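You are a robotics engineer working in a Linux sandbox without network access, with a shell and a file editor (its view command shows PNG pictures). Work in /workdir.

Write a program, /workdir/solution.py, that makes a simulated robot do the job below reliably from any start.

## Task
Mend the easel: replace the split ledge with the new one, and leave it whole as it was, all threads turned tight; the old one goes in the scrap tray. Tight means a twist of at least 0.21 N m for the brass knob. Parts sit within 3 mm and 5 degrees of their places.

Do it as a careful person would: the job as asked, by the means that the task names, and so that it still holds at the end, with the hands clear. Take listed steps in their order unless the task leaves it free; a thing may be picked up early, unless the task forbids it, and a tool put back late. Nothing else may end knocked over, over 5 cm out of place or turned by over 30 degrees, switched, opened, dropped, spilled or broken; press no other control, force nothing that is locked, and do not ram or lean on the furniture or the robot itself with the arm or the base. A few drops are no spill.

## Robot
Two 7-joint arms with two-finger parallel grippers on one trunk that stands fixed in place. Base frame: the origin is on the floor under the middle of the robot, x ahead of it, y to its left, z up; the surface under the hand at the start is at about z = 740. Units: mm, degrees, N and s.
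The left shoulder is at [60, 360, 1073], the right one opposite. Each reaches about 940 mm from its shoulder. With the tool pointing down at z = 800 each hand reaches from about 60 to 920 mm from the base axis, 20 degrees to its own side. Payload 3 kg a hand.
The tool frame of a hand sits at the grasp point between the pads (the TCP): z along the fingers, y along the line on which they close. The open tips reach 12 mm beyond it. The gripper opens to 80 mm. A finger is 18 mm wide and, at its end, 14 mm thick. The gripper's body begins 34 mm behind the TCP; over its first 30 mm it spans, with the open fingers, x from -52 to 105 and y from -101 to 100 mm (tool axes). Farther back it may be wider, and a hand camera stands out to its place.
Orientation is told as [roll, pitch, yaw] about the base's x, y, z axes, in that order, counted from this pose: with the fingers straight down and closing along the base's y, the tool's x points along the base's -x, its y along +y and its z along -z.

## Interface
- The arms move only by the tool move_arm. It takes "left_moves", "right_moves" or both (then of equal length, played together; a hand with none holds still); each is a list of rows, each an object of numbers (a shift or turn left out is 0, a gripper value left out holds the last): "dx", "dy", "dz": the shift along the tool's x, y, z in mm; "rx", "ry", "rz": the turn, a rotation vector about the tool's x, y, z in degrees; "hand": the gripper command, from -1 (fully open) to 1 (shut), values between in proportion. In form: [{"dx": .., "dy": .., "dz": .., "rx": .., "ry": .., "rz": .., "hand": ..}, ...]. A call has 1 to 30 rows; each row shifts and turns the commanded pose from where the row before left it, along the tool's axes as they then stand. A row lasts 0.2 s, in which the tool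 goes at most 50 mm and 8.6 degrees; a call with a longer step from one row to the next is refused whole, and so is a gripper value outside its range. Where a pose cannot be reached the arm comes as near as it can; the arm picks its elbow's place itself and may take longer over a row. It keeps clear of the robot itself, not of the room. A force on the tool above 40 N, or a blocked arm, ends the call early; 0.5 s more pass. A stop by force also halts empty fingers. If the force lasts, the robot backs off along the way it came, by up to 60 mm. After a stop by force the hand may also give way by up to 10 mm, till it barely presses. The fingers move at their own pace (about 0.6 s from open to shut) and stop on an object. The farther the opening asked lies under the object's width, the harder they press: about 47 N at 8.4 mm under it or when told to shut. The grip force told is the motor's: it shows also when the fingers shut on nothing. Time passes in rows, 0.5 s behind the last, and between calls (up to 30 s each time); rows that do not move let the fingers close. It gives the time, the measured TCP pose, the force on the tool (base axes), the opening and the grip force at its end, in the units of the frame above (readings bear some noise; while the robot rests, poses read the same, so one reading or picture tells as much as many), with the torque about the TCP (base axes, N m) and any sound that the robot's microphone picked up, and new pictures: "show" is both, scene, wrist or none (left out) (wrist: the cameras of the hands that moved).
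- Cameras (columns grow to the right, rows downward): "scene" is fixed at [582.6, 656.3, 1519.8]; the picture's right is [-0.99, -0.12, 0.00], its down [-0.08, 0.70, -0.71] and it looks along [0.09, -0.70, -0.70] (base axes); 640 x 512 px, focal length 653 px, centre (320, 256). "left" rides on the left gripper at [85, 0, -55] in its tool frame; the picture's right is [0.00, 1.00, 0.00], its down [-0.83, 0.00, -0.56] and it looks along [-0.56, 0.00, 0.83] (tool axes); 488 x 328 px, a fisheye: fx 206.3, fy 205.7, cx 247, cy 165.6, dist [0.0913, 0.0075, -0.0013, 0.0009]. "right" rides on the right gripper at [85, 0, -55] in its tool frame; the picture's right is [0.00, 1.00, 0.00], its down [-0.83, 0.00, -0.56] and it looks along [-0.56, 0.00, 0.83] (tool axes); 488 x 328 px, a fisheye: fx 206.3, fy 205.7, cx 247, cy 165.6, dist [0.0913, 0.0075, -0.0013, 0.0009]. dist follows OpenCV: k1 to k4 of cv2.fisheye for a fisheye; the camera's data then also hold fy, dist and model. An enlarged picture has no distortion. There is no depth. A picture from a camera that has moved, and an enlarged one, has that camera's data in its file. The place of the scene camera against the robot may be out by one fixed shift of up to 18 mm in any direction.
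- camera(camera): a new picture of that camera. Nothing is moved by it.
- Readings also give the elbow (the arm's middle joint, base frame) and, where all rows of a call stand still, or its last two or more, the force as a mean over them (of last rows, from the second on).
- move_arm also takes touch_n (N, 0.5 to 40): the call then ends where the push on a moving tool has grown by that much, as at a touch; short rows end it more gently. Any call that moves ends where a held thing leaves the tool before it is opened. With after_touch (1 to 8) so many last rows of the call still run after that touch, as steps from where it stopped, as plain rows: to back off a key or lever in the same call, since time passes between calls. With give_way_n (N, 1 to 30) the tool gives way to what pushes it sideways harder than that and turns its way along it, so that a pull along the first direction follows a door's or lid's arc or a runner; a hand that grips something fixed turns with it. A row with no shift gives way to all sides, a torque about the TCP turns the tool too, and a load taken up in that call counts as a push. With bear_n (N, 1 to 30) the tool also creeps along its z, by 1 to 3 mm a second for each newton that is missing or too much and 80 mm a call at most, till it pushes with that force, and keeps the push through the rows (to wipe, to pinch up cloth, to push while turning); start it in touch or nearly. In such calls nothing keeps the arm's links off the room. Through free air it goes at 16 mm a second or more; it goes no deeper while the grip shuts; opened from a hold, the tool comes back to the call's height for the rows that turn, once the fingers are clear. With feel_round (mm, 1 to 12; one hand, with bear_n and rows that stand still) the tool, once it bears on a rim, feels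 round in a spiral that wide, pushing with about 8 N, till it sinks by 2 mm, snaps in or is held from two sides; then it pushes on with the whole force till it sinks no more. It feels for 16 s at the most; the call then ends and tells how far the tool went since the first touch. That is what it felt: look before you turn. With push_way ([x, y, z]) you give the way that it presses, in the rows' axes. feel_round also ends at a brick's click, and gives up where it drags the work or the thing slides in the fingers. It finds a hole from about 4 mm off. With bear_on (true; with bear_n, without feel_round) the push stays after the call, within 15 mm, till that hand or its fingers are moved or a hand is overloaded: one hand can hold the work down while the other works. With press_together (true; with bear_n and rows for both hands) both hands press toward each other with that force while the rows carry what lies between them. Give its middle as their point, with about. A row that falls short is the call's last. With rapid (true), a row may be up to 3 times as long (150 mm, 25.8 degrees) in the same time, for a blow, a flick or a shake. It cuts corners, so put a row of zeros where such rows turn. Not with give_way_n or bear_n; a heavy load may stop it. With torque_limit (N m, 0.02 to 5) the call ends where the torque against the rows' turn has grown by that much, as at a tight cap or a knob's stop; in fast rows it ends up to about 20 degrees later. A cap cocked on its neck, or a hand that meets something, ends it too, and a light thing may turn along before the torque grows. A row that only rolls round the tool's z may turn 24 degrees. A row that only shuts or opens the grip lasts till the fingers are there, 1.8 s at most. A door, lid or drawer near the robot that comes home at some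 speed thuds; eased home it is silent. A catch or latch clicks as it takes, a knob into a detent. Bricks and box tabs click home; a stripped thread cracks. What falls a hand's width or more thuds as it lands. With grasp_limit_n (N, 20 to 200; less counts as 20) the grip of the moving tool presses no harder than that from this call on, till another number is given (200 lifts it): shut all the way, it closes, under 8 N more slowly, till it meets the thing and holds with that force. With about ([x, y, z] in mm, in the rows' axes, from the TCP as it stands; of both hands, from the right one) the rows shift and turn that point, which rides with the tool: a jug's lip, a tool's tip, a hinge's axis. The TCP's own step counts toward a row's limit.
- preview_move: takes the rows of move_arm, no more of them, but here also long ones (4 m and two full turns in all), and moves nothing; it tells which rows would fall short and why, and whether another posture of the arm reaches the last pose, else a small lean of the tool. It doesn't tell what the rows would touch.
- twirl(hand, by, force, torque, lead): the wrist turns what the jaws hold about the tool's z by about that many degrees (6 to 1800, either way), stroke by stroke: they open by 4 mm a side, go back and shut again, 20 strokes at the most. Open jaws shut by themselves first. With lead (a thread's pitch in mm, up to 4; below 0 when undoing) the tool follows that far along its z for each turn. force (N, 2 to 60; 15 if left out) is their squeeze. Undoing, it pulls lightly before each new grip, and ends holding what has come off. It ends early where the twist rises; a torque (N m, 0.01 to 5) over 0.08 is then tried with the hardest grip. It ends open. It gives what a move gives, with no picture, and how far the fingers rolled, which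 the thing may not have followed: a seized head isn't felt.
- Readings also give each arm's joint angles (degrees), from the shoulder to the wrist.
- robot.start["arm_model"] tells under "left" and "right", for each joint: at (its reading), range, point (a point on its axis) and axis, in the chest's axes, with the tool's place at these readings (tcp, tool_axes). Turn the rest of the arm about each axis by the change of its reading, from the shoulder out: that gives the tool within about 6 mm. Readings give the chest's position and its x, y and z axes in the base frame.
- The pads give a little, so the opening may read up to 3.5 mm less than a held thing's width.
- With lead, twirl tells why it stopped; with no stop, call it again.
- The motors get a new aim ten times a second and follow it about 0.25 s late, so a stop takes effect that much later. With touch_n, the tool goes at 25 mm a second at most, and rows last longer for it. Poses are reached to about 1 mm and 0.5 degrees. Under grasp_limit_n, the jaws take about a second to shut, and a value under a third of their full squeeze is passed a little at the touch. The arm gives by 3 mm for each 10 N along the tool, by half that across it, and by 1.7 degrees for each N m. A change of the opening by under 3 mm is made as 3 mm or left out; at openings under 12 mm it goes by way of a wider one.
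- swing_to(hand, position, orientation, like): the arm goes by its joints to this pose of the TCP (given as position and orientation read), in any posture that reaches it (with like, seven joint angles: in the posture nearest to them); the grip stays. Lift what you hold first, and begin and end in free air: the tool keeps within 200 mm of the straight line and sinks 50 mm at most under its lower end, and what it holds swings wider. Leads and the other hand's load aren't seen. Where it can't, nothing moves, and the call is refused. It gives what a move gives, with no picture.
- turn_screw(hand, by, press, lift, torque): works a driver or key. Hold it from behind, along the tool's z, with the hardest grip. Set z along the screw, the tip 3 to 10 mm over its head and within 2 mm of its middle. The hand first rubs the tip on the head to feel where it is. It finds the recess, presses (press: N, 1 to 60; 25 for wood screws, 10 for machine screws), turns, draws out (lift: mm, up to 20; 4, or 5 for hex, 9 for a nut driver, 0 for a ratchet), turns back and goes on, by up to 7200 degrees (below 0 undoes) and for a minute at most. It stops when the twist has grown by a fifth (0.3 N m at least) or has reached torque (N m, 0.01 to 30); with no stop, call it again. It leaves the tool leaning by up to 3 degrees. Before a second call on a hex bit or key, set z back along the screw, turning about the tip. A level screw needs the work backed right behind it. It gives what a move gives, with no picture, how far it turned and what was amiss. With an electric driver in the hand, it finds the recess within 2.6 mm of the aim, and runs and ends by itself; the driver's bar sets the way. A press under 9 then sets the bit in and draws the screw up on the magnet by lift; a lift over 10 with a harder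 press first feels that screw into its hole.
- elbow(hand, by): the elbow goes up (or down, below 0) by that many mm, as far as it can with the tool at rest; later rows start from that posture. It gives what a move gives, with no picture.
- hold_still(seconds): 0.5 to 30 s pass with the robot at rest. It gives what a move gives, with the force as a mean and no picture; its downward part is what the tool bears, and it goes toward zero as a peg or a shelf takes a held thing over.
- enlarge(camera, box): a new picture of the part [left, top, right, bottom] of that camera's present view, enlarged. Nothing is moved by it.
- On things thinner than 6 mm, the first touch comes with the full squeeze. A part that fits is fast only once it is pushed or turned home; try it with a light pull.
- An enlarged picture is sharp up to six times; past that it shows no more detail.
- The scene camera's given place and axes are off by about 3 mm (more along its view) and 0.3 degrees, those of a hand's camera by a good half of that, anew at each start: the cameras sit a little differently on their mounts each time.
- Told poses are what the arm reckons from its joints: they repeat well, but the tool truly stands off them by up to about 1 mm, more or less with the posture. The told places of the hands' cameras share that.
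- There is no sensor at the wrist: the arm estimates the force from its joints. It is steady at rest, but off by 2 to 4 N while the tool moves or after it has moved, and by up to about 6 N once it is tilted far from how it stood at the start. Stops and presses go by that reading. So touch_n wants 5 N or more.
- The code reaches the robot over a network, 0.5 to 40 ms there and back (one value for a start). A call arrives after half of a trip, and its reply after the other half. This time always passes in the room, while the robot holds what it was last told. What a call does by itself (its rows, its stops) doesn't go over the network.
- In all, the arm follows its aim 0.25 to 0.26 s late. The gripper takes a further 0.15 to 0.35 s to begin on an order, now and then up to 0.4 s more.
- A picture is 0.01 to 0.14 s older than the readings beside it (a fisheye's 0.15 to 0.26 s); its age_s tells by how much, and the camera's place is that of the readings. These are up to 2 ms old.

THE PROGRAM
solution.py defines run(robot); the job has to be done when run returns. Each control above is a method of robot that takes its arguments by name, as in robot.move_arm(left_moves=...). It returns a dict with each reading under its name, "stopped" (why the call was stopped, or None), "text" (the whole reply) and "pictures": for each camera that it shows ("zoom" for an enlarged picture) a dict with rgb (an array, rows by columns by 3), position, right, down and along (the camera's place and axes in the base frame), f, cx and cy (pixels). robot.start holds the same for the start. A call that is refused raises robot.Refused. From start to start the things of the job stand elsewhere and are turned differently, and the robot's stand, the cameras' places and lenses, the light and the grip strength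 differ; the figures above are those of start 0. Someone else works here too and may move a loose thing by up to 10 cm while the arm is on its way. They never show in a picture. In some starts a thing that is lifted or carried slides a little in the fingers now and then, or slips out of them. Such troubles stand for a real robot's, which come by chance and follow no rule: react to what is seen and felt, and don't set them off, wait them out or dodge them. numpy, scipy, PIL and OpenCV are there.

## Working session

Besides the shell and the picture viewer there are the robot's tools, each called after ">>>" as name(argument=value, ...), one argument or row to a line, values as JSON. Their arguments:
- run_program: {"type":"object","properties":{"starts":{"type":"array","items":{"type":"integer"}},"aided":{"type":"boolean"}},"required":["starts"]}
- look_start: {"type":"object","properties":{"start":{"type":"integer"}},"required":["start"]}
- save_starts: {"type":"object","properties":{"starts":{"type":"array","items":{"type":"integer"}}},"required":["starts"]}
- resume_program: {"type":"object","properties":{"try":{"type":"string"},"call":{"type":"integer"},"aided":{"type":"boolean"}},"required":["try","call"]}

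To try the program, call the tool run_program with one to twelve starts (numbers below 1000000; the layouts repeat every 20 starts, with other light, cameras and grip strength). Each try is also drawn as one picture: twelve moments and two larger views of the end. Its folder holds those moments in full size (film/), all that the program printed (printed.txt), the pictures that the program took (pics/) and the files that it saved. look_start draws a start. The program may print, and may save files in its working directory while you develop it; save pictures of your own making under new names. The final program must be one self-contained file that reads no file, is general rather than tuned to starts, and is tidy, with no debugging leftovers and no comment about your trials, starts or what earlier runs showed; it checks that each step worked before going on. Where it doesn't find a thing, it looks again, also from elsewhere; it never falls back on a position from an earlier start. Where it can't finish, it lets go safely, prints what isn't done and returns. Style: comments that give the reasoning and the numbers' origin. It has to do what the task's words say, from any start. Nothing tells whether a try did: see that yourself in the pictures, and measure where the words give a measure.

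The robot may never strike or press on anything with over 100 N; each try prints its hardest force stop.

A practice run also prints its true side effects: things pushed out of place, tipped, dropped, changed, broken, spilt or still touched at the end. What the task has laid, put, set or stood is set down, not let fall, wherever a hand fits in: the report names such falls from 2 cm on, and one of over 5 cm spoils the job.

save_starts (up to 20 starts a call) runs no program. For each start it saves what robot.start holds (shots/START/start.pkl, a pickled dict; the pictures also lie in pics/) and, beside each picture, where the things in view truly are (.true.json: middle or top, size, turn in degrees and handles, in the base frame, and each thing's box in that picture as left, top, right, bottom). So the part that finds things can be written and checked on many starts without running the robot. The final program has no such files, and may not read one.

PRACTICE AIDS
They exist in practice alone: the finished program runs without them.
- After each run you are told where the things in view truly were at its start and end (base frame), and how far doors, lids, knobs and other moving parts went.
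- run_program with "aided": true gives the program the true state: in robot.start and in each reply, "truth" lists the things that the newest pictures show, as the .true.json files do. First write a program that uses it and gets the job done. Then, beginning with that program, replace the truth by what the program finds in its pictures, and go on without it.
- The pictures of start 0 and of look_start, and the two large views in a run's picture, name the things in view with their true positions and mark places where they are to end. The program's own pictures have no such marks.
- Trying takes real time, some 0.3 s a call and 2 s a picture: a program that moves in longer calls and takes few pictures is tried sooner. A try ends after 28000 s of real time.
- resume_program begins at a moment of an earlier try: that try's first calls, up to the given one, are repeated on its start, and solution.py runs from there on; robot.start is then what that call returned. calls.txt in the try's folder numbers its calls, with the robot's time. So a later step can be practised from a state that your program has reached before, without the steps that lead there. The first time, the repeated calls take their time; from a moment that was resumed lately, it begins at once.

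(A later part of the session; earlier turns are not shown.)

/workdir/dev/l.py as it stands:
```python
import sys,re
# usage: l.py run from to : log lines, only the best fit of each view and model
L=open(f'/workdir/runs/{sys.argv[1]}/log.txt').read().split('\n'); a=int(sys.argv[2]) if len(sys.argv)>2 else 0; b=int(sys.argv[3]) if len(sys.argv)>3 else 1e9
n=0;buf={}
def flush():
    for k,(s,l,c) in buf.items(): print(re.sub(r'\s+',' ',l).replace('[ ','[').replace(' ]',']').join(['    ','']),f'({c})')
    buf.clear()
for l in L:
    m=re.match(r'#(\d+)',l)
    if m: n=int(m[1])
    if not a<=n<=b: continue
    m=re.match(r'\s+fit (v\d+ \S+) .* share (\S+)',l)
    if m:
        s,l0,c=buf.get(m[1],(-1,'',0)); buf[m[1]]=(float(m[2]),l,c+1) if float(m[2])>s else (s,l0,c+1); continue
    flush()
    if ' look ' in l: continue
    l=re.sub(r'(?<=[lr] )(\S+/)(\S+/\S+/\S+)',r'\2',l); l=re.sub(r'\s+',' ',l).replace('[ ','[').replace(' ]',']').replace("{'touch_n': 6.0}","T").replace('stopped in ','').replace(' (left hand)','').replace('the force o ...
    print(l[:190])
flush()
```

```bash
cd /workdir; cat dev/x_tight.py; grep -n "twist\|== screw_on\|== tighten" runs/027_start25/log.txt | cut -c1-220; tail -3 runs/027_start25/calls.txt; python3 dev/l.py 027_start25 715 780 | cut -c1-170
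```

```text
def run(robot):
    def mv(*rows, **k): return robot.move_arm(left_moves=list(rows), **k)
    def show(tag, r):
        t = robot.camera(camera='left')['truth']
        k = min((x for x in t if x['name'] == 'brass knob'), key=lambda x: abs(x['centre'][1] - r['left_position'][1]))
        c = [x for x in t if x['name'] == 'crown bar']
        print(tag, r['time'], r['left_position'], r['left_orientation'][2], 'knob', k['yaw'], k['centre'], 'crown', c and c[0]['yaw'], [l[-45:] for l in r['text'].split('\n') if not l.startswith(('left', 'right', 'chest', 'time'))])
    done = 0
    for i in range(26):
        r = robot.twirl(hand='left', by=120, force=15, torque=0.35, lead=1.0)
        show('', r)
        done += 'torque asked' in (r['stopped'] or '')
        if done == 5: break
808:== screw_on left knob
966:== tighten left left knob
1000:   twist [-0.02  0.09  0.04 -0.05 -0.19 -0.24 -0.09  0.03 -0.1  -0.02 -0.09 -0.05 -0.16 -0.03 -0.26 -0.21 -0.06  0.18  0.21  0.12  0.25  0.27  0.18  0.1 ]
1009:== tighten left left knob
1029:   twist [0.29 0.09 0.27 0.07 0.08 0.33 0.2  0.19 0.34 0.32]
1038:== tighten left left knob
1056:   twist [0.23 0.26 0.31 0.25 0.39 0.51 0.34 0.21]
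1059:== screw_on right knob
1206:== tighten left right knob
1240:   twist [-0.13 -0.04 -0.03 -0.22 -0.06 -0.35 -0.09 -0.19 -0.07 -0.15  0.01 -0.15 -0.26 -0.24 -0.17 -0.06 -0.06 -0.07 -0.16 -0.13 -0.14 -0.37 -0.27 -0.18]
1259:== tighten left right knob
1277:   twist [0.28 0.43 0.23 0.31 0.27 0.32 0.42 0.44]
1286:== tighten left right knob
1304:   twist [0.52 0.3  0.35 0.4  0.38 0.09 0.1  0.12]
777 1229.0 s move_arm
778 1232.4 s move_arm
779 1234.0 s move_arm
#715 1156s l screw_on/tighten/step [474.7 -68.7 951.5] [0.3 0.1 -96.7] F[3. -4.8 0.7] Tz -0.19 w26.8 g44.0 q7 -62 
#716 1157s l screw_on/tighten/step [474.5 -68.7 951.5] [0.2 0.3 -103.7] F[1. -4.4 1.3] Tz -0.17 w26.8 g43.6 q7 -68 
#717 1158s l screw_on/tighten/step [474.5 -68.5 951.5] [0.2 0.2 -110.6] F[0.3 -5.8 -0.5] Tz -0.1 w26.8 g43.7 q7 -75 
#718 1159s l screw_on/tighten/step [474.5 -68.8 951.2] [0.2 0.2 -117.7] F[0.5 -3.1 0.8] Tz 0.01 w26.8 g43.9 q7 -81 
#719 1160s l screw_on/tighten/step [474.5 -68.6 951.3] [0.1 0.3 -125.] F[0.4 -5.7 0.2] Tz 0.01 w26.8 g44.4 q7 -88 
#720 1162s l screw_on/tighten/step [474.6 -68.6 951.2] [0. 0.2 -131.8] F[1.2 -4.9 -0.6] Tz 0.0 w26.8 g44.1 q7 -94 
#721 1163s l screw_on/tighten/step [474.6 -68.7 951.1] [0. 0.2 -138.7] F[1.7 -3.9 0.] Tz -0.09 w26.8 g44.4 q7 -101 
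#722 1164s l screw_on/tighten/step [474.6 -68.5 951.2] [0.1 0.2 -145.8] F[0.4 -5.5 1.] Tz -0.06 w26.8 g43.9 q7 -108 
#723 1165s l screw_on/tighten/step [474.7 -68.1 951.3] [0.1 0.2 -152.6] F[1.9 -5.5 0.] Tz -0.07 w26.8 g44.7 q7 -115 
#724 1166s l screw_on/tighten/step [474.7 -68.2 951.2] [0. 0.2 -159.8] F[1.1 -4.6 -0.8] Tz -0.3 w26.8 g44.0 q7 -122 
#725 1167s l screw_on/tighten/step [474.7 -68.1 951.2] [0. 0.3 -166.7] F[-0.2 -4. 0.7] Tz -0.2 w26.8 g43.8 q7 -128 
#726 1168s l screw_on/tighten/step [474.8 -68. 951.2] [0. 0.3 -173.6] F[1.3 -4.7 0.7] Tz -0.11 w26.8 g43.6 q7 -135 
#727 1169s l screw_on/tighten [474.8 -67.8 951.3] [0. 0.3 -173.5] F[2.9 -3.5 0.7] Tz -0.13 w26.8 g44.5 q7 -134 
 twist [-0.13 -0.04 -0.03 -0.22 -0.06 -0.35 -0.09 -0.19 -0.07 -0.15 0.01 -0.15 -0.26 -0.24 -0.17 -0.06 -0.06 -0.07 -0.16 -0.13 -0.14 -0.37 -0.27 -0.18]
#728 1170s l screw_on/begin_stroke/set_fingers [475.3 -66.4 952.6] [-0.1 0.2 -173.9] F[1.4 -0.2 -0.9] Tz -0.1 w45.8 g0.0 q7 -135 
#729 1173s l screw_on/begin_stroke/roll [475.2 -66.8 952.6] [0.5 0. 6.] F[1.7 -0.5 0.1] Tz -0.19 w45.8 g0.0 q7 33 
     fit v730 KNOB [473.9 -67.69 933.9] [0. 0. 96.2] share 0.90 moved [-1.79 0.99 0.21] (3)
 ends v730 KNOB 0.91
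#731 1174s l screw_on/begin_stroke [475.2 -66.8 952.6] [0.5 0. 5.9] F[1.7 -0.6 0.1] Tz -0.19 w45.8 g0.0 q7 33 
#732 1176s l screw_on/set_fingers [474.9 -68.4 952.5] [0.5 0. 5.8] F[3.8 -2.1 -1.6] Tz -0.18 w27.2 g17.4 q7 33 
#733 1179s l screw_on/roll [475.3 -67.8 952.5] [0. 0.3 -173.9] F[1.8 -2.7 -0.5] Tz 0.18 w27.2 g17.4 q7 -135 
#734 1180s l screw_on/begin_stroke/set_fingers [475.3 -66.6 953.2] [0. -0.2 -173.9] F[1.3 1.5 -0.7] Tz 0.0 w46.2 g0.1 q7 -135 
#735 1184s l screw_on/begin_stroke/roll [474.8 -66.5 952.7] [0.4 0.2 6.] F[0.9 -0.8 -0.2] Tz -0.06 w46.2 g0.1 q7 33 
     fit v736 KNOB [469.62 -67.82 933.39] [0. 0. 96.] share 0.91 moved [-4.28 -0.13 -0.51] (3)
 ends v736 KNOB 0.93
#737 1185s l screw_on/begin_stroke [471.9 -67.3 952.6] [0.4 0.2 6.] F[1.6 -1.4 -0.4] Tz -0.07 w46.2 g0.0 q7 34 
== tighten left right knob
#738 1186s l screw_on/tighten/step [471.8 -67.3 952.5] [0.4 0.2 3.8] F[1. 0.9 -0.2] Tz -0.01 w46.2 g0.1 q7 32 
#739 1187s l screw_on/tighten/step [471.8 -67.3 952.5] [0.4 0.2 2.3] F[1.7 0.7 0.1] Tz -0.02 w46.2 g0.1 q7 30 
#740 1188s l screw_on/tighten/step [471.7 -67.4 952.5] [0.4 0.2 -0.1] F[1.6 -0.6 -1.6] Tz -0.13 w46.2 g0.1 q7 28 
#741 1189s l screw_on/tighten/step [471.7 -67.4 952.5] [0.4 0.2 -2.1] F[1.8 0.5 -0.7] Tz -0.12 w46.2 g0.1 q7 27 
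#742 1190s l screw_on/tighten/step [471.6 -67.5 952.4] [0.4 0.2 -3.8] F[2.8 -0.4 -0.6] Tz -0.02 w46.2 g0.1 q7 25 
#743 1192s l screw_on/tighten/step [471.6 -67.5 952.4] [0.4 0.2 -5.8] F[0.4 1.4 -0.9] Tz -0.18 w46.2 g0.0 q7 23 
#744 1193s l tighten/clasp/set_fingers [471.3 -69. 952.2] [0.1 0. -6.2] F[2. -2.2 1.3] Tz -0.09 w27.0 g44.4 q7 23 
#745 1194s l screw_on/tighten [471.4 -69. 952.2] [0.2 0. -6.2] F[-0.4 0.3 3.9] Tz -0.04 w27.0 g43.7 q7 23 
#746 1195s l screw_on/tighten/step [471.4 -69.1 952.2] [0.2 0. -12.4] F[0.4 -2.3 1.] Tz 0.2 w27.0 g44.4 q7 18 
#747 1196s l screw_on/tighten/step [471.3 -69.2 952.2] [0. 0. -17.3] F[0.2 -4.6 1.4] Tz 0.35 w27.0 g44.1 q7 13 
#748 1197s l screw_on/tighten/step [471. -69.2 952.1] [0. 0.1 -22.4] F[0.5 -3.5 1.1] Tz 0.15 w26.8 g43.1 q7 8 
#749 1198s l screw_on/tighten/step [470.9 -69.3 952.1] [0. 0.1 -27.9] F[0.4 -4.3 2.6] Tz 0.23 w27.0 g43.8 q7 3 
#750 1200s l screw_on/tighten/step [470.3 -69.5 952.1] [-0.2 0. -32.6] F[0.5 -3.7 1.4] Tz 0.19 w27.0 g43.3 q7 -2 
#751 1201s l screw_on/tighten/step [470.4 -69.9 952.2] [0.1 -0.1 -37.5] F[-1.9 -5.5 2.5] Tz 0.24 w27.0 g44.0 q7 -6 
#752 1202s l screw_on/tighten/step [469.8 -70. 952.3] [0. 0.2 -42.6] F[-2.4 -3.5 1.4] Tz 0.34 w26.8 g44.0 q7 -10 
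#753 1203s l screw_on/tighten/step [470.5 -70.2 952.4] [-0.3 0.1 -47.4] F[-3.8 -4.9 2.3] Tz 0.36 w27.0 g44.1 q7 -15 
#754 1204s l screw_on/tighten [470.5 -69.9 952.5] [-0.2 0.1 -47.4] F[-3.1 -3.8 0.6] Tz 0.31 w27.0 g44.2 q7 -15 
 twist [0.28 0.43 0.23 0.31 0.27 0.32 0.42 0.44]
#755 1205s l screw_on/begin_stroke/set_fingers [470.3 -70.4 952.1] [0. 0. -47.2] F[1.2 0.2 0.8] Tz 0.02 w46.0 g0.1 q7 -15 
#756 1207s l screw_on/begin_stroke/roll [471.5 -67.4 952.] [0.1 0. 11.7] F[1.3 0.4 0.] Tz -0.11 w46.0 g0.0 q7 39 
     fit v757 KNOB [466.72 -65.97 933.68] [0. 0. 96.] share 0.94 moved [-2.9 1.86 0.29] (3)
 ends v757 KNOB 0.93
#758 1208s l screw_on/begin_stroke [469.3 -66.7 953.1] [0.1 0. 11.7] F[1.1 -0.2 -0.4] Tz -0.19 w46.0 g0.0 q7 40 
== tighten left right knob
#759 1209s l screw_on/tighten/step [469.2 -66.7 953.1] [0.1 0. 9.8] F[1.2 -1.5 -0.9] Tz -0.08 w46.0 g0.1 q7 38 
#760 1210s l screw_on/tighten/step [469.2 -66.8 953.] [0.1 0. 8.] F[0.8 -0.9 -0.5] Tz -0.12 w46.0 g0.0 q7 36 
#761 1212s l screw_on/tighten/step [469.2 -66.9 953.1] [0.1 0. 5.7] F[0.5 -0.1 -1.3] Tz 0.0 w46.0 g0.0 q7 34 
#762 1213s l screw_on/tighten/step [469.1 -67. 953.] [0.2 0. 4.] F[0.6 -0.2 -0.7] Tz -0.03 w46.0 g0.1 q7 33 
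#763 1214s l screw_on/tighten/step [468.5 -66.3 953.2] [0.2 0. 1.7] F[1.8 0. -0.3] Tz -0.05 w46.0 g0.0 q7 31 
#764 1215s l screw_on/tighten/step [468.5 -66.3 953.1] [0.2 0. -0.1] F[0. 0. 0.7] Tz -0.23 w46.0 g0.1 q7 29 
#765 1216s l tighten/clasp/set_fingers [468.7 -67.1 952.9] [0.2 0. -0.2] F[-2.6 -0.3 0.6] Tz -0.08 w27.0 g43.5 q7 29 
#766 1217s l screw_on/tighten [468.7 -67.1 952.9] [0.2 0. -0.2] F[-0.5 -0.3 2.3] Tz -0.14 w27.0 g43.9 q7 29 
#767 1218s l screw_on/tighten/step [469. -67.3 952.8] [0.1 -0.1 -6.7] F[1.4 0. 3.5] Tz 0.43 w26.8 g42.9 q7 23 
#768 1220s l screw_on/tighten/step [468.7 -67.4 952.7] [0.1 -0.1 -11.9] F[0.6 -2.8 2.5] Tz 0.22 w27.0 g44.1 q7 18 
#769 1221s l screw_on/tighten/step [468.6 -67.5 952.6] [0. -0.2 -16.9] F[1.4 -2.4 2.4] Tz 0.26 w27.0 g43.5 q7 14 
#770 1222s l screw_on/tighten/step [468.9 -67.9 952.6] [0.2 0. -21.7] F[1.8 -2.6 1.4] Tz 0.31 w27.0 g44.3 q7 9 
#771 1223s l screw_on/tighten/step [468.7 -68. 952.5] [0. 0. -26.5] F[-0.6 -4.3 1.9] Tz 0.29 w26.8 g42.7 q7 5 
#772 1224s l screw_on/tighten/step [468.4 -68. 952.4] [0. 0. -32.2] F[0.6 -3. 2.7] Tz 0.0 w27.0 g43.7 q7 -0 
#773 1225s l screw_on/tighten/step [468.5 -68.3 952.2] [0.1 0.2 -38.9] F[-0.4 -1.7 2.9] Tz 0.01 w27.0 g43.5 q7 -6 
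#774 1226s l screw_on/tighten/step [468.2 -68.4 952.1] [0. 0.1 -46.] F[1.4 -5.4 0.1] Tz 0.03 w26.8 g43.8 q7 -13 
#775 1227s l screw_on/tighten [468.1 -68.4 952.1] [0. 0.1 -46.1] F[1.7 -3.4 -0.4] Tz -0.06 w26.8 g43.4 q7 -13 
 twist [0.52 0.3 0.35 0.4 0.38 0.09 0.1 0.12]
#776 1228s l screw_on/set_fingers [469. -66.9 953.2] [0.1 0.1 -46.1] F[1.2 -0.4 -1.] Tz -0.12 w45.8 g0.0 q7 -13 
#777 1229s l withdraw/rise/move [468.9 -66.5 989.8] [0.1 0.1 -46.1] F[1.6 2.1 -0.2] Tz -0.18 w45.8 g0.2 q7 -11 
#778 1232s l go/travel/move [513.2 286.7 990.6] [0. 0.2 -90.2] F[1.4 -1.8 -0.3] Tz -0.13 w45.8 g0.0 q7 -62 
#779 1234s l go/travel/move [512.5 286.1 888.9] [-0.1 -0.2 -90.2] F[1.1 -0.4 1.2] Tz 0.04 w45.8 g0.1 q7 -66 
```

View /workdir/runs/027_start25/film.png

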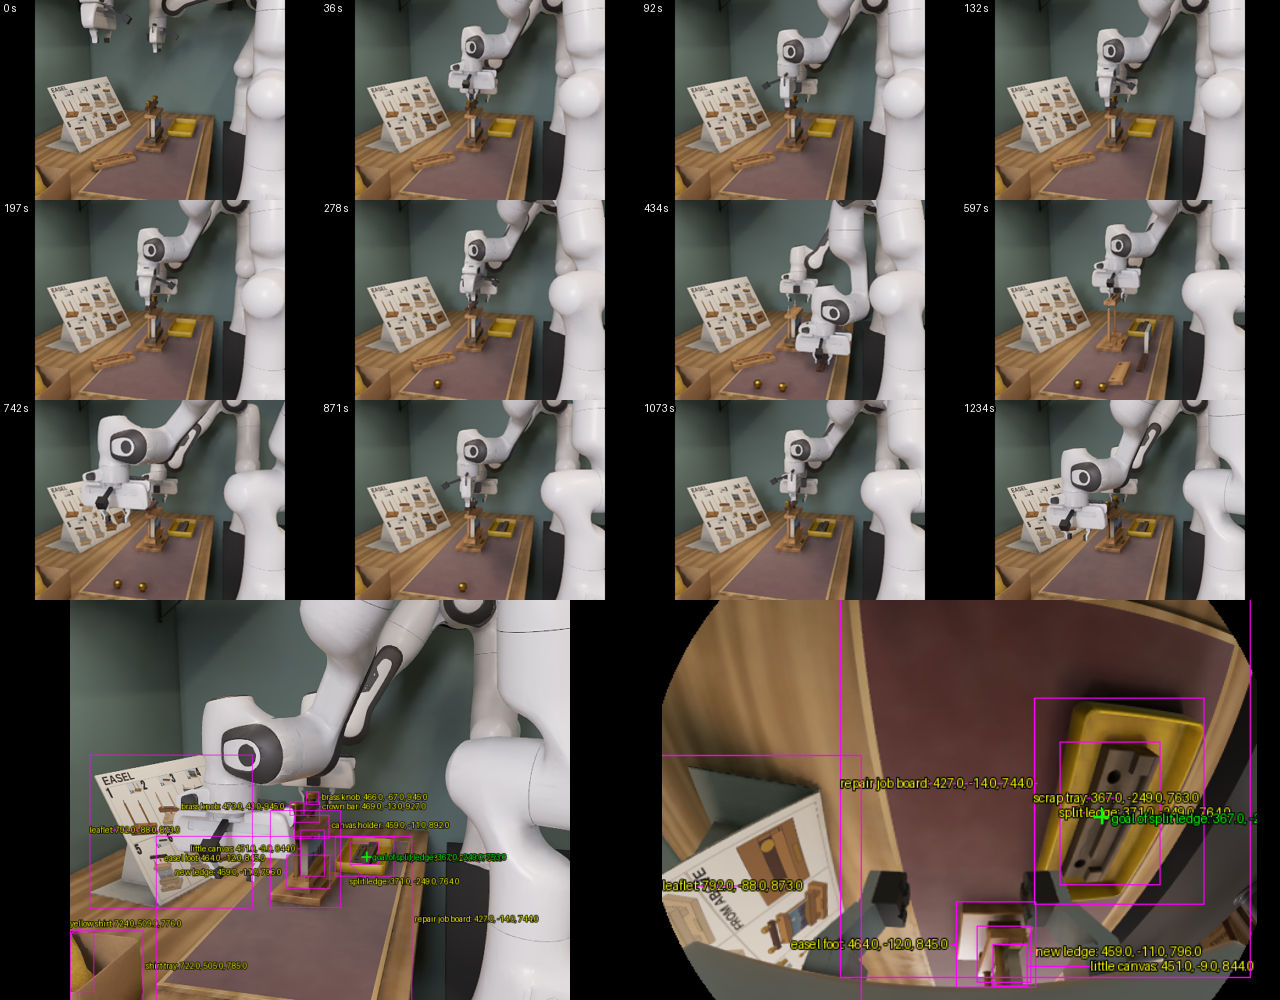

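```bash
cd /workdir && cat runs/023_start15/printed.txt | cut -c1-200 | tail -14; cat > dev/x_meas.py <<'EOF'
import numpy as np
def run(robot):
    def mv(*rows, **k): return robot.move_arm(left_moves=list(rows), **k)
    def ang(r):
        t = robot.camera(camera='left')['truth']
        k = min((x for x in t if x['name'] == 'brass knob'), key=lambda x: abs(x['centre'][1] - r['left_position'][1]))
        c = [x for x in t if x['name'] == 'crown bar'][0]
        return round((k['yaw'] - c['yaw']) % 180, 1), c['yaw']
    r = mv({})
    print('start', ang(r))
    for torque in 0.21, 0.21, 0.25, 0.25, 0.3, 0.3, 0.35, 0.35, 0.45:
        r = robot.twirl(hand='left', by=60, force=15, torque=torque)
        print(torque, ang(r), (r['stopped'] or '')[:90], [l[-60:] for l in r['text'].split('\n') if not l.startswith(('left', 'right', 'chest', 'time', 'stop'))])
EOF
cp dev/x_meas.py solution.py
```

```text
 1058.1 [573.2, 90.2, 953.4] 135.2 knob -12.0 [573.0, 90.0, 947.0] crown -90.0 ['fingers rolled: 120.0', 'strokes: 2']
 1073.3 [573.0, 90.4, 952.8] 135.2 knob -132.0 [573.0, 90.0, 947.0] crown -90.0 ['fingers rolled: 120.0', 'strokes: 2']
 1089.0 [572.6, 90.9, 952.3] 135.0 knob 108.0 [573.0, 90.0, 946.0] crown -90.0 ['fingers rolled: 120.0', 'strokes: 2']
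 1104.5 [573.3, 90.2, 952.3] 135.4 knob -12.0 [573.0, 90.0, 946.0] crown -90.0 ['fingers rolled: 120.0', 'strokes: 2']
 1120.1 [572.8, 90.5, 952.0] 135.2 knob -131.0 [573.0, 90.0, 946.0] crown -90.0 ['fingers rolled: 120.0', 'strokes: 2']
 1144.3 [573.5, 90.6, 951.3] 158.3 knob 150.0 [574.0, 90.0, 945.0] crown -91.0 ['fingers rolled: 80.0', 'strokes: 3', 'ist at the wrist rose to the torque asked for']
 1172.7 [573.2, 90.3, 951.0] -163.4 knob 147.0 [574.0, 90.0, 945.0] crown -91.0 ['fingers rolled: 120.0', 'strokes: 3']
 1200.4 [574.2, 91.1, 951.3] -136.2 knob 146.0 [574.0, 91.0, 945.0] crown -91.0 ['fingers rolled: 90.0', 'strokes: 4', 'ist at the wrist rose to the torque asked for']
 1218.9 [573.5, 90.5, 950.9] -136.1 knob 144.0 [574.0, 91.0, 945.0] crown -92.0 ['fingers rolled: 120.0', 'strokes: 3']
 1237.7 [574.0, 90.2, 951.0] -135.9 knob 142.0 [575.0, 91.0, 945.0] crown -92.0 ['fingers rolled: 120.0', 'strokes: 3']
 1256.8 [575.4, 90.6, 950.8] -135.3 knob 140.0 [575.0, 90.0, 945.0] crown -93.0 ['fingers rolled: 120.0', 'strokes: 3']
 1268.4 [575.7, 90.2, 950.9] 104.4 knob 139.0 [575.0, 90.0, 945.0] crown -93.0 ['fingers rolled: 120.0', 'strokes: 2']
 1287.0 [576.6, 89.7, 950.9] 104.2 knob 138.0 [575.0, 91.0, 945.0] crown -93.0 ['fingers rolled: 120.0', 'strokes: 2']
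 1312.2 [578.2, 90.9, 951.0] 164.4 knob 136.0 [578.0, 91.0, 945.0] crown -94.0 ['fingers rolled: 120.0', 'strokes: 3']
```

>>> resume_program(
  try="027_start25",
  call=776,
  aided=true,
)

```text
start 25: the program ran to its end; ended at 1352 s after 20 calls; force stops 0; side effects: none; picture: runs/028_start25/film.png
truly, at the start (base frame, mm): new ledge middle [564.0, 201.0, 760.0], turned 45.0 degrees; little canvas middle [453.0, -15.0, 844.0], turned -90.0 degrees; canvas holder middle [461.0, -15.0, 892.0], turned -90.0 degrees; crown bar middle [472.0, -15.0, 927.0], turned -90.0 degrees; brass knob middle [472.0, 40.0, 945.0], turned -90.0 degrees; brass knob middle [472.0, -70.0, 945.0], turned -90.0 degrees; split ledge middle [461.0, -15.0, 796.0], turned -90.0 degrees; easel scrap top [367.0, -250.0, 753.0], turned -90.0 degrees; scrap tray middle [367.0, -250.0, 763.0], turned -90.0 degrees
truly, at the end (base frame, mm): new ledge middle [460.0, -11.0, 796.0], turned -94.0 degrees; little canvas middle [452.0, -10.0, 844.0], turned -93.0 degrees; canvas holder middle [460.0, -12.0, 892.0], turned -94.0 degrees; crown bar middle [470.0, -13.0, 927.0], turned -94.0 degrees; brass knob middle [473.0, 42.0, 945.0], turned -45.0 degrees; brass knob middle [467.0, -68.0, 945.0], turned 151.0 degrees; split ledge middle [371.0, -249.0, 764.0], turned -91.0 degrees; easel scrap top [367.0, -249.0, 753.0], turned -90.0 degrees; easel foot middle [465.0, -12.0, 845.0], turned -93.0 degrees; scrap tray middle [367.0, -249.0, 763.0], turned -90.0 degrees; repair job board middle [427.0, -14.0, 744.0], turned -90.0 degrees; leaflet middle [792.0, -88.0, 873.0], turned -101.0 degrees
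start (66.0, -94.0)
0.21 (65.0, -93.0) the twist at the wrist rose to the torque asked for ['fingers rolled: 2.0', 'strokes: 2']
0.21 (65.0, -93.0) the twist at the wrist rose to the torque asked for ['fingers rolled: 1.0', 'strokes: 2']
0.25 (65.0, -93.0) the twist at the wrist rose to the torque asked for ['fingers rolled: 1.0', 'strokes: 2']
0.25 (65.0, -93.0) the twist at the wrist rose to the torque asked for ['fingers rolled: 36.0', 'strokes: 2']
0.3 (65.0, -93.0)  ['fingers rolled: 60.0', 'strokes: 1']
0.3 (64.0, -93.0)  ['fingers rolled: 60.0', 'strokes: 2']
0.35 (65.0, -94.0)  ['fingers rolled: 60.0', 'strokes: 2']
0.35 (65.0, -94.0)  ['fingers rolled: 60.0', 'strokes: 1']
0.45 (65.0, -94.0)  ['fingers rolled: 60.0', 'strokes: 1']
```

```bash
cd /workdir && for r in runs/02[147]_start*; do echo -n "$(basename $r):$(grep 'tighten/clasp' $r/log.txt | tail -1 | grep -o ' g[0-9.]*') "; done; echo; for s in 20 24 28 33 34; do echo "--- $s"; n=$(grep -B6 '^!!' runs/027_start$s/log.txt | grep -o '^#[0-9]*' | tr -d '#' | tr '\n' ' '); echo $n; grep '^!!' runs/027_start$s/log.txt; grep -n '^!!' runs/027_start$s/log.txt | cut -d: -f1 | while read l; do head -$l runs/027_start$s/log.txt | grep -o '^#[0-9]*' | tail -1; done; done
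```

```text
021_start1: g39.8 021_start10: g41.4 021_start15: g37.2 021_start18: g39.4 021_start19: g42.3 021_start2: g36.0 024_start11: g42.5 024_start12: g48.9 024_start13: g35.4 024_start16: 024_start17: g45.0 024_start3: g47.3 024_start6: g41.0 024_start9: g36.0 027_start20: g35.4 027_start21: g36.2 027_start23: g42.8 027_start24: g35.8 027_start25: g43.5 027_start27: g44.9 027_start28: g42.3 027_start30: g38.4 027_start33: g37.7 027_start34: g46.2 027_start36: g42.3 027_start39: g35.9 
--- 20

!! take_off Setback('the left knob was no longer where it had been seen')
#109
--- 24
446 447 448 449 450 451 838 839 840 841 842
!! put_on Setback('something was in the way to the crown bar')
!! screw_on Setback('the left arm fell short of its aim')
#451
#842
--- 28
353 354 355 356 357 358
!! put_on Setback('the new ledge stopped +54 mm from the height of its seat')
#358
--- 33
416
!! put_on Setback('the crown bar was no longer where it had been seen')
#416
--- 34

!! screw_on Setback('the left knob was no longer where it had been seen')
#473
```

```bash
cd /workdir && echo 20; python3 dev/l.py 027_start20 100 118; echo 24; python3 dev/l.py 027_start24 440 460; echo; python3 dev/l.py 027_start24 828 846
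```

```text
20
#100 175s l take_off/unscrew/begin_stroke [670.9 90.6 957.3] [-0.1 -0.1 -158.9] F[-0.4 -1.9 -0.9] Tz -0.04 w46.4 g0.1 q7 -125 
#101 176s l take_off/unscrew/set_fingers [671.7 93.1 955.8] [-0.3 -0.1 -158.7] F[-2.9 1.2 -1.1] Tz -0.02 w27.2 g14.7 q7 -125 
#102 180s l take_off/unscrew/roll [672.1 94.2 956.] [0. 0.2 21.5] F[-0.2 2.6 -1.9] Tz -0.12 w27.2 g14.2 q7 45 
#103 181s l unscrew/clasp/set_fingers [672.1 94.3 955.9] [0. 0.1 21.2] F[0. 2.9 -2.3] Tz -0.13 w26.9 g34.9 q7 45 
#104 182s l take_off/unscrew/comes_off [671.7 93.1 956.9] [0.3 0.1 21.4] F[-1.2 3.2 -5.5] Tz -0.18 w26.9 g34.8 q7 45 
#105 184s l unscrew/comes_off/move [671.8 92.1 962.] [0.5 0. 21.2] F[-0.1 -0.4 -14.5] Tz -0.19 w26.9 g34.9 q7 45 
#106 186s l comes_off/feel_to/move T [673.6 95.9 961.3] [-0.4 0.4 21.2] F[3. 3.1 -5.7] Tz -0.16 w26.9 g34.7 q7 44 
#107 187s l unscrew/begin_stroke/set_fingers [673.5 95.8 961.9] [-0.4 0.5 21.3] F[-0.7 -0.5 -2.7] Tz -0.17 w45.8 g0.1 q7 44 
#108 191s l unscrew/begin_stroke/roll [671.7 94.5 959.8] [0.5 -0.3 -158.2] F[-0.9 -1.3 -3.] Tz -0.02 w45.8 g0.0 q7 -125 
     fit v109 KNOB [673.46 102.07 938.48] [0. 0. -73.] share 0.92 moved [0.42 0.5 0.46] (5)
 ends v109 KNOB 0.96
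!! take_off Setback('the left knob was no longer where it had been seen')
#110 192s l withdraw/rise/move [672.1 94.4 994.4] [0.5 -0.3 -158.1] F[-1. 0.3 -2.7] Tz -0.01 w45.8 g0.1 q7 -126 
== take_off left knob
#111 195s l go/travel/move [671.3 88.1 1005.] [0.2 -0.3 -90.4] F[0.2 -1.3 -1.2] Tz -0.11 w45.8 g0.0 q7 -61 
     fit v112 EASEL [673.89 47.42 749.3] [0. 0. 0.63] share 0.65 moved [0.8 -0.52 0.] (3)
#113 201s l unscrew/reach_round/set_fingers [671.3 88.2 1004.9] [0.2 -0.3 -90.4] F[0.2 -1.3 -1.] Tz -0.11 w45.8 g0.1 q7 -61 
#114 202s l go/travel/move [673.1 101.8 993.6] [-0.2 0.3 -89.4] F[-1.7 -1.3 -2.] Tz 0.06 w45.8 g0.1 q7 -61 
#115 204s l reach_round/feel_to/move T [673.2 102.9 964.9] [0.2 -0.3 -89.4] F[0.5 -0.6 -2.] Tz 0.14 w45.8 g0.1 q7 -60 
#116 206s l reach_round/feel_to/move T [673.8 102.4 957.2] [-0.1 0.1 -89.1] F[1.1 0. -0.9] Tz 0.1 w45.8 g0.0 q7 -60 
     fit v117 KNOB [673.18 102.28 938.4] [0. 0. 0.63] share 0.92 moved [-0.11 -0.13 0.38] (3)
 ends v117 KNOB 0.85
#118 206s l unscrew/begin_stroke/set_fingers [673.7 102.4 957.3] [-0.1 0.1 -89.1] F[1.2 -0.1 -1.1] Tz 0.11 w45.8 g0.0 q7 -60 
24
#440 782s l withdraw/rise/move [711.4 -17.3 936.7] [0. 0.1 -85.8] F[-1.2 -1.7 -1.3] Tz -0.05 w66.3 g0.0 q7 -49 
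== check_seat left canvas holder
#441 784s l go/travel/move [693.7 -18.2 1014.3] [0.1 0.1 -85.7] F[-1.3 -0.2 -1.] Tz -0.05 w66.3 g0.0 q7 -49 
     fit v442 EASEL [724.07 -17.44 749.2] [0. 0. 4.47] share 0.47 moved [0.5 -1.14 0.] (3)
     fit v442 HOLDER [724.11 -17.29 889.2] [0. 0. 4.14] share 0.80 moved [0.04 0.15 0.] (1)
 off 0.15768886030038354
== put_on crown bar
#443 790s l go/travel/move [563.3 143.5 974.6] [0.2 -0.1 -89.7] F[1.4 1.6 -0.9] Tz 0.17 w66.3 g0.0 q7 -64 
#444 792s l go/travel/move [563. 143. 831.6] [-0.1 0. -89.7] F[-0.8 -1.3 -0.6] Tz 0.04 w66.3 g0.1 q7 -58 
     fit v445 CROWN [562.32 143.97 749.24] [-0. -0.05 0.24] share 0.89 moved [0.01 0.88 2.36] (3)
 ends v445 CROWN 0.66
#446 793s l pick/reach_round/set_fingers [563. 143.1 831.8] [0. -0.1 -89.7] F[-0.6 -1.4 -0.6] Tz 0.04 w42.2 g0.1 q7 -58 
#447 794s l go/travel/move [562.2 145.2 811.8] [0.1 -0.4 -90.1] F[0.6 1.4 0.1] Tz -0.01 w42.2 g0.2 q7 -58 
#448 797s l reach_round/feel_to/move T [562.8 144.2 773.1] [0.1 -0.4 -89.6] F[-1.9 -0.7 1.9] Tz 0.13 w42.2 g0.1 q7 -55 STOP row 11: touch; the commanded pose now l 
#449 798s l reach_round/feel_to/move T [562.5 145.1 773.] [0.1 -0.4 -89.6] F[-1.4 -0.9 1.9] Tz 0.09 w42.2 g0.1 q7 -55 STOP row 3: touch; the commanded pose now li 
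#450 799s l reach_round/feel_to/move T [562.7 145.1 773.] [0.2 -0.4 -89.6] F[-1.5 -0.5 2.1] Tz 0.12 w42.2 g0.0 q7 -55 STOP row 4: touch; the commanded pose now li 
#451 801s l reach_round/feel_to/move T [562. 144.6 773.] [0.4 -0.7 -90.] F[-0.5 -0.5 1.8] Tz -0.04 w42.2 g0.0 q7 -56 STOP row 4: touch; the commanded pose now li 
!! put_on Setback('something was in the way to the crown bar')
#452 802s l withdraw/rise/move [562.5 145.1 811.1] [0.3 -0.7 -90.] F[0. 0. 0.2] Tz 0.05 w42.2 g0.0 q7 -57 
== put_on crown bar
#453 803s l go/travel/move [561.9 104.2 833.1] [0. -0.2 -90.] F[-1.3 -0.2 -2.9] Tz 0.21 w42.2 g0.0 q7 -54 
     fit v454 CROWN [575.14 128.66 749.38] [-0.6 -0.17 0.63] share 0.16 moved [-0.19 0.03 -0.08] (5)
#455 806s l go/travel/move [562.6 144.5 1049.4] [0. 0. -89.9] F[2.6 -1.4 -2.7] Tz -0.07 w42.2 g0.1 q7 -66 
     fit v456 CROWN [600.85 75.52 749.2] [0. 0. 0.78] share 0.80 moved [0.52 0.9 0.] (10)
#457 810s l go/travel/move [600.5 116.2 832.3] [-0.3 0.2 -89.] F[0.5 0.8 -0.3] Tz 0.04 w42.2 g0.0 q7 -56 
     fit v458 CROWN [599.8 75.25 748.6] [-0. -1.29 0.75] share 0.91 moved [-0.1 1.88 2.11] (3)
 ends v458 CROWN 0.79
#459 811s l pick/reach_round/set_fingers [600.5 116.3 832.5] [-0.3 0.2 -89.] F[0.6 0.6 -0.2] Tz 0.04 w42.2 g0.0 q7 -56 
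#460 812s l go/travel/move [599.4 115.2 812.3] [2. 0. -89.5] F[0.2 0.6 -2.3] Tz 0.09 w42.2 g0.1 q7 -54 

#828 1346s l screw_on/tighten/step [732.2 -77.6 952.6] [0.2 -0.1 -0.1] F[2.3 -0.3 -2.] Tz 0.07 w45.9 g0.0 q7 32 
#829 1347s l screw_on/tighten/step [732.2 -77.6 952.6] [0.2 -0.1 -2.1] F[1.7 -0.2 -0.3] Tz 0.03 w45.9 g0.0 q7 30 
#830 1348s l tighten/clasp/set_fingers [731.8 -78.5 952.7] [0.1 -0.1 -2.2] F[4.1 -3.7 0.7] Tz 0.13 w27.0 g36.1 q7 30 
#831 1348s l screw_on/tighten [731.6 -78.5 952.7] [0.1 -0.1 -2.2] F[4.4 -3.7 0.9] Tz 0.09 w27.0 g36.0 q7 30 
#832 1350s l screw_on/tighten/step [731.6 -78.6 952.7] [0. -0.3 -8.3] F[1.8 -1.3 1.] Tz 0.37 w27.0 g35.7 q7 24 
#833 1351s l screw_on/tighten/step [731.1 -78.7 952.5] [0. -0.1 -13.5] F[2.7 -2.4 2.] Tz 0.38 w27.0 g35.6 q7 19 
#834 1352s l screw_on/tighten/step [731. -78.7 952.4] [0. -0.1 -18.7] F[0.9 -4.8 1.8] Tz 0.37 w27.0 g36.4 q7 14 
#835 1353s l screw_on/tighten/step [730.9 -78.8 952.4] [-0.1 -0.1 -23.7] F[3. -3. 0.2] Tz 0.37 w27.0 g36.1 q7 9 
#836 1354s l screw_on/tighten/step [730.8 -79.1 952.3] [-0.1 0.1 -28.7] F[-0.2 -2.3 0.9] Tz 0.41 w27.0 g35.6 q7 4 
#837 1355s l screw_on/tighten/step [730.4 -79.2 952.4] [-0.1 0. -33.5] F[-2.5 -2.3 1.1] Tz 0.42 w27.0 g36.4 q7 -1 
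#838 1356s l screw_on/tighten/step [729.9 -79.4 952.3] [-0.1 0.1 -38.4] F[-2.4 -4.4 2.] Tz 0.41 w27.0 g35.8 q7 -6 
#839 1358s l screw_on/tighten/step [730.6 -79.7 952.7] [-0.3 -0.1 -43.7] F[-1.2 -3.2 0.6] Tz 0.32 w27.0 g35.8 q7 -11 
#840 1358s l screw_on/tighten [730.9 -79.6 952.8] [-0.3 -0.1 -43.7] F[-0.2 -3.5 -2.] Tz 0.3 w27.0 g36.5 q7 -11 
 twist [0.35 0.36 0.35 0.35 0.39 0.4 0.39 0.3]
#841 1360s l screw_on/set_fingers [730.7 -79.7 952.6] [-0.2 -0.1 -43.5] F[2.7 0.8 -2.] Tz 0.14 w45.9 g0.2 q7 -11 
#842 1361s l withdraw/rise/move [730.1 -78.5 961.7] [-0.2 0. -44.1] F[0.9 -1.1 -2.7] Tz 0.03 w45.9 g0.0 q7 -12 
!! screw_on Setback('the left arm fell short of its aim')
['left_joint angles: [34.0, 67.4, -3.2, 27.3, 3.2, 85.3, -11.5]', 'left hand out of reach, approached as far as the arm can: row 1 (row 1: the arm is stretched; short by 10.0 mm and 0.0 degr
#843 1362s l withdraw/rise/move [728.9 -76.5 981.9] [0.3 -0.2 -44.1] F[0.9 0.3 0.2] Tz 0.08 w45.9 g0.0 q7 -11 
== screw_on right knob
#844 1363s l go/travel/move [727.1 -76.2 989.8] [0.3 -0.2 -44.1] F[2. -0.1 -0.4] Tz 0.09 w45.9 g0.1 q7 -11 
#845 1365s l go/travel/move [728.8 -69.4 1004.1] [0. -0.3 -88.9] F[0. 1. -1.1] Tz 0.15 w45.9 g0.0 q7 -56 
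     fit v846 EASEL [727.14 -21.99 749.2] [0. 0. 0.12] share 0.78 moved [-0.21 0.12 0.] (3)
```

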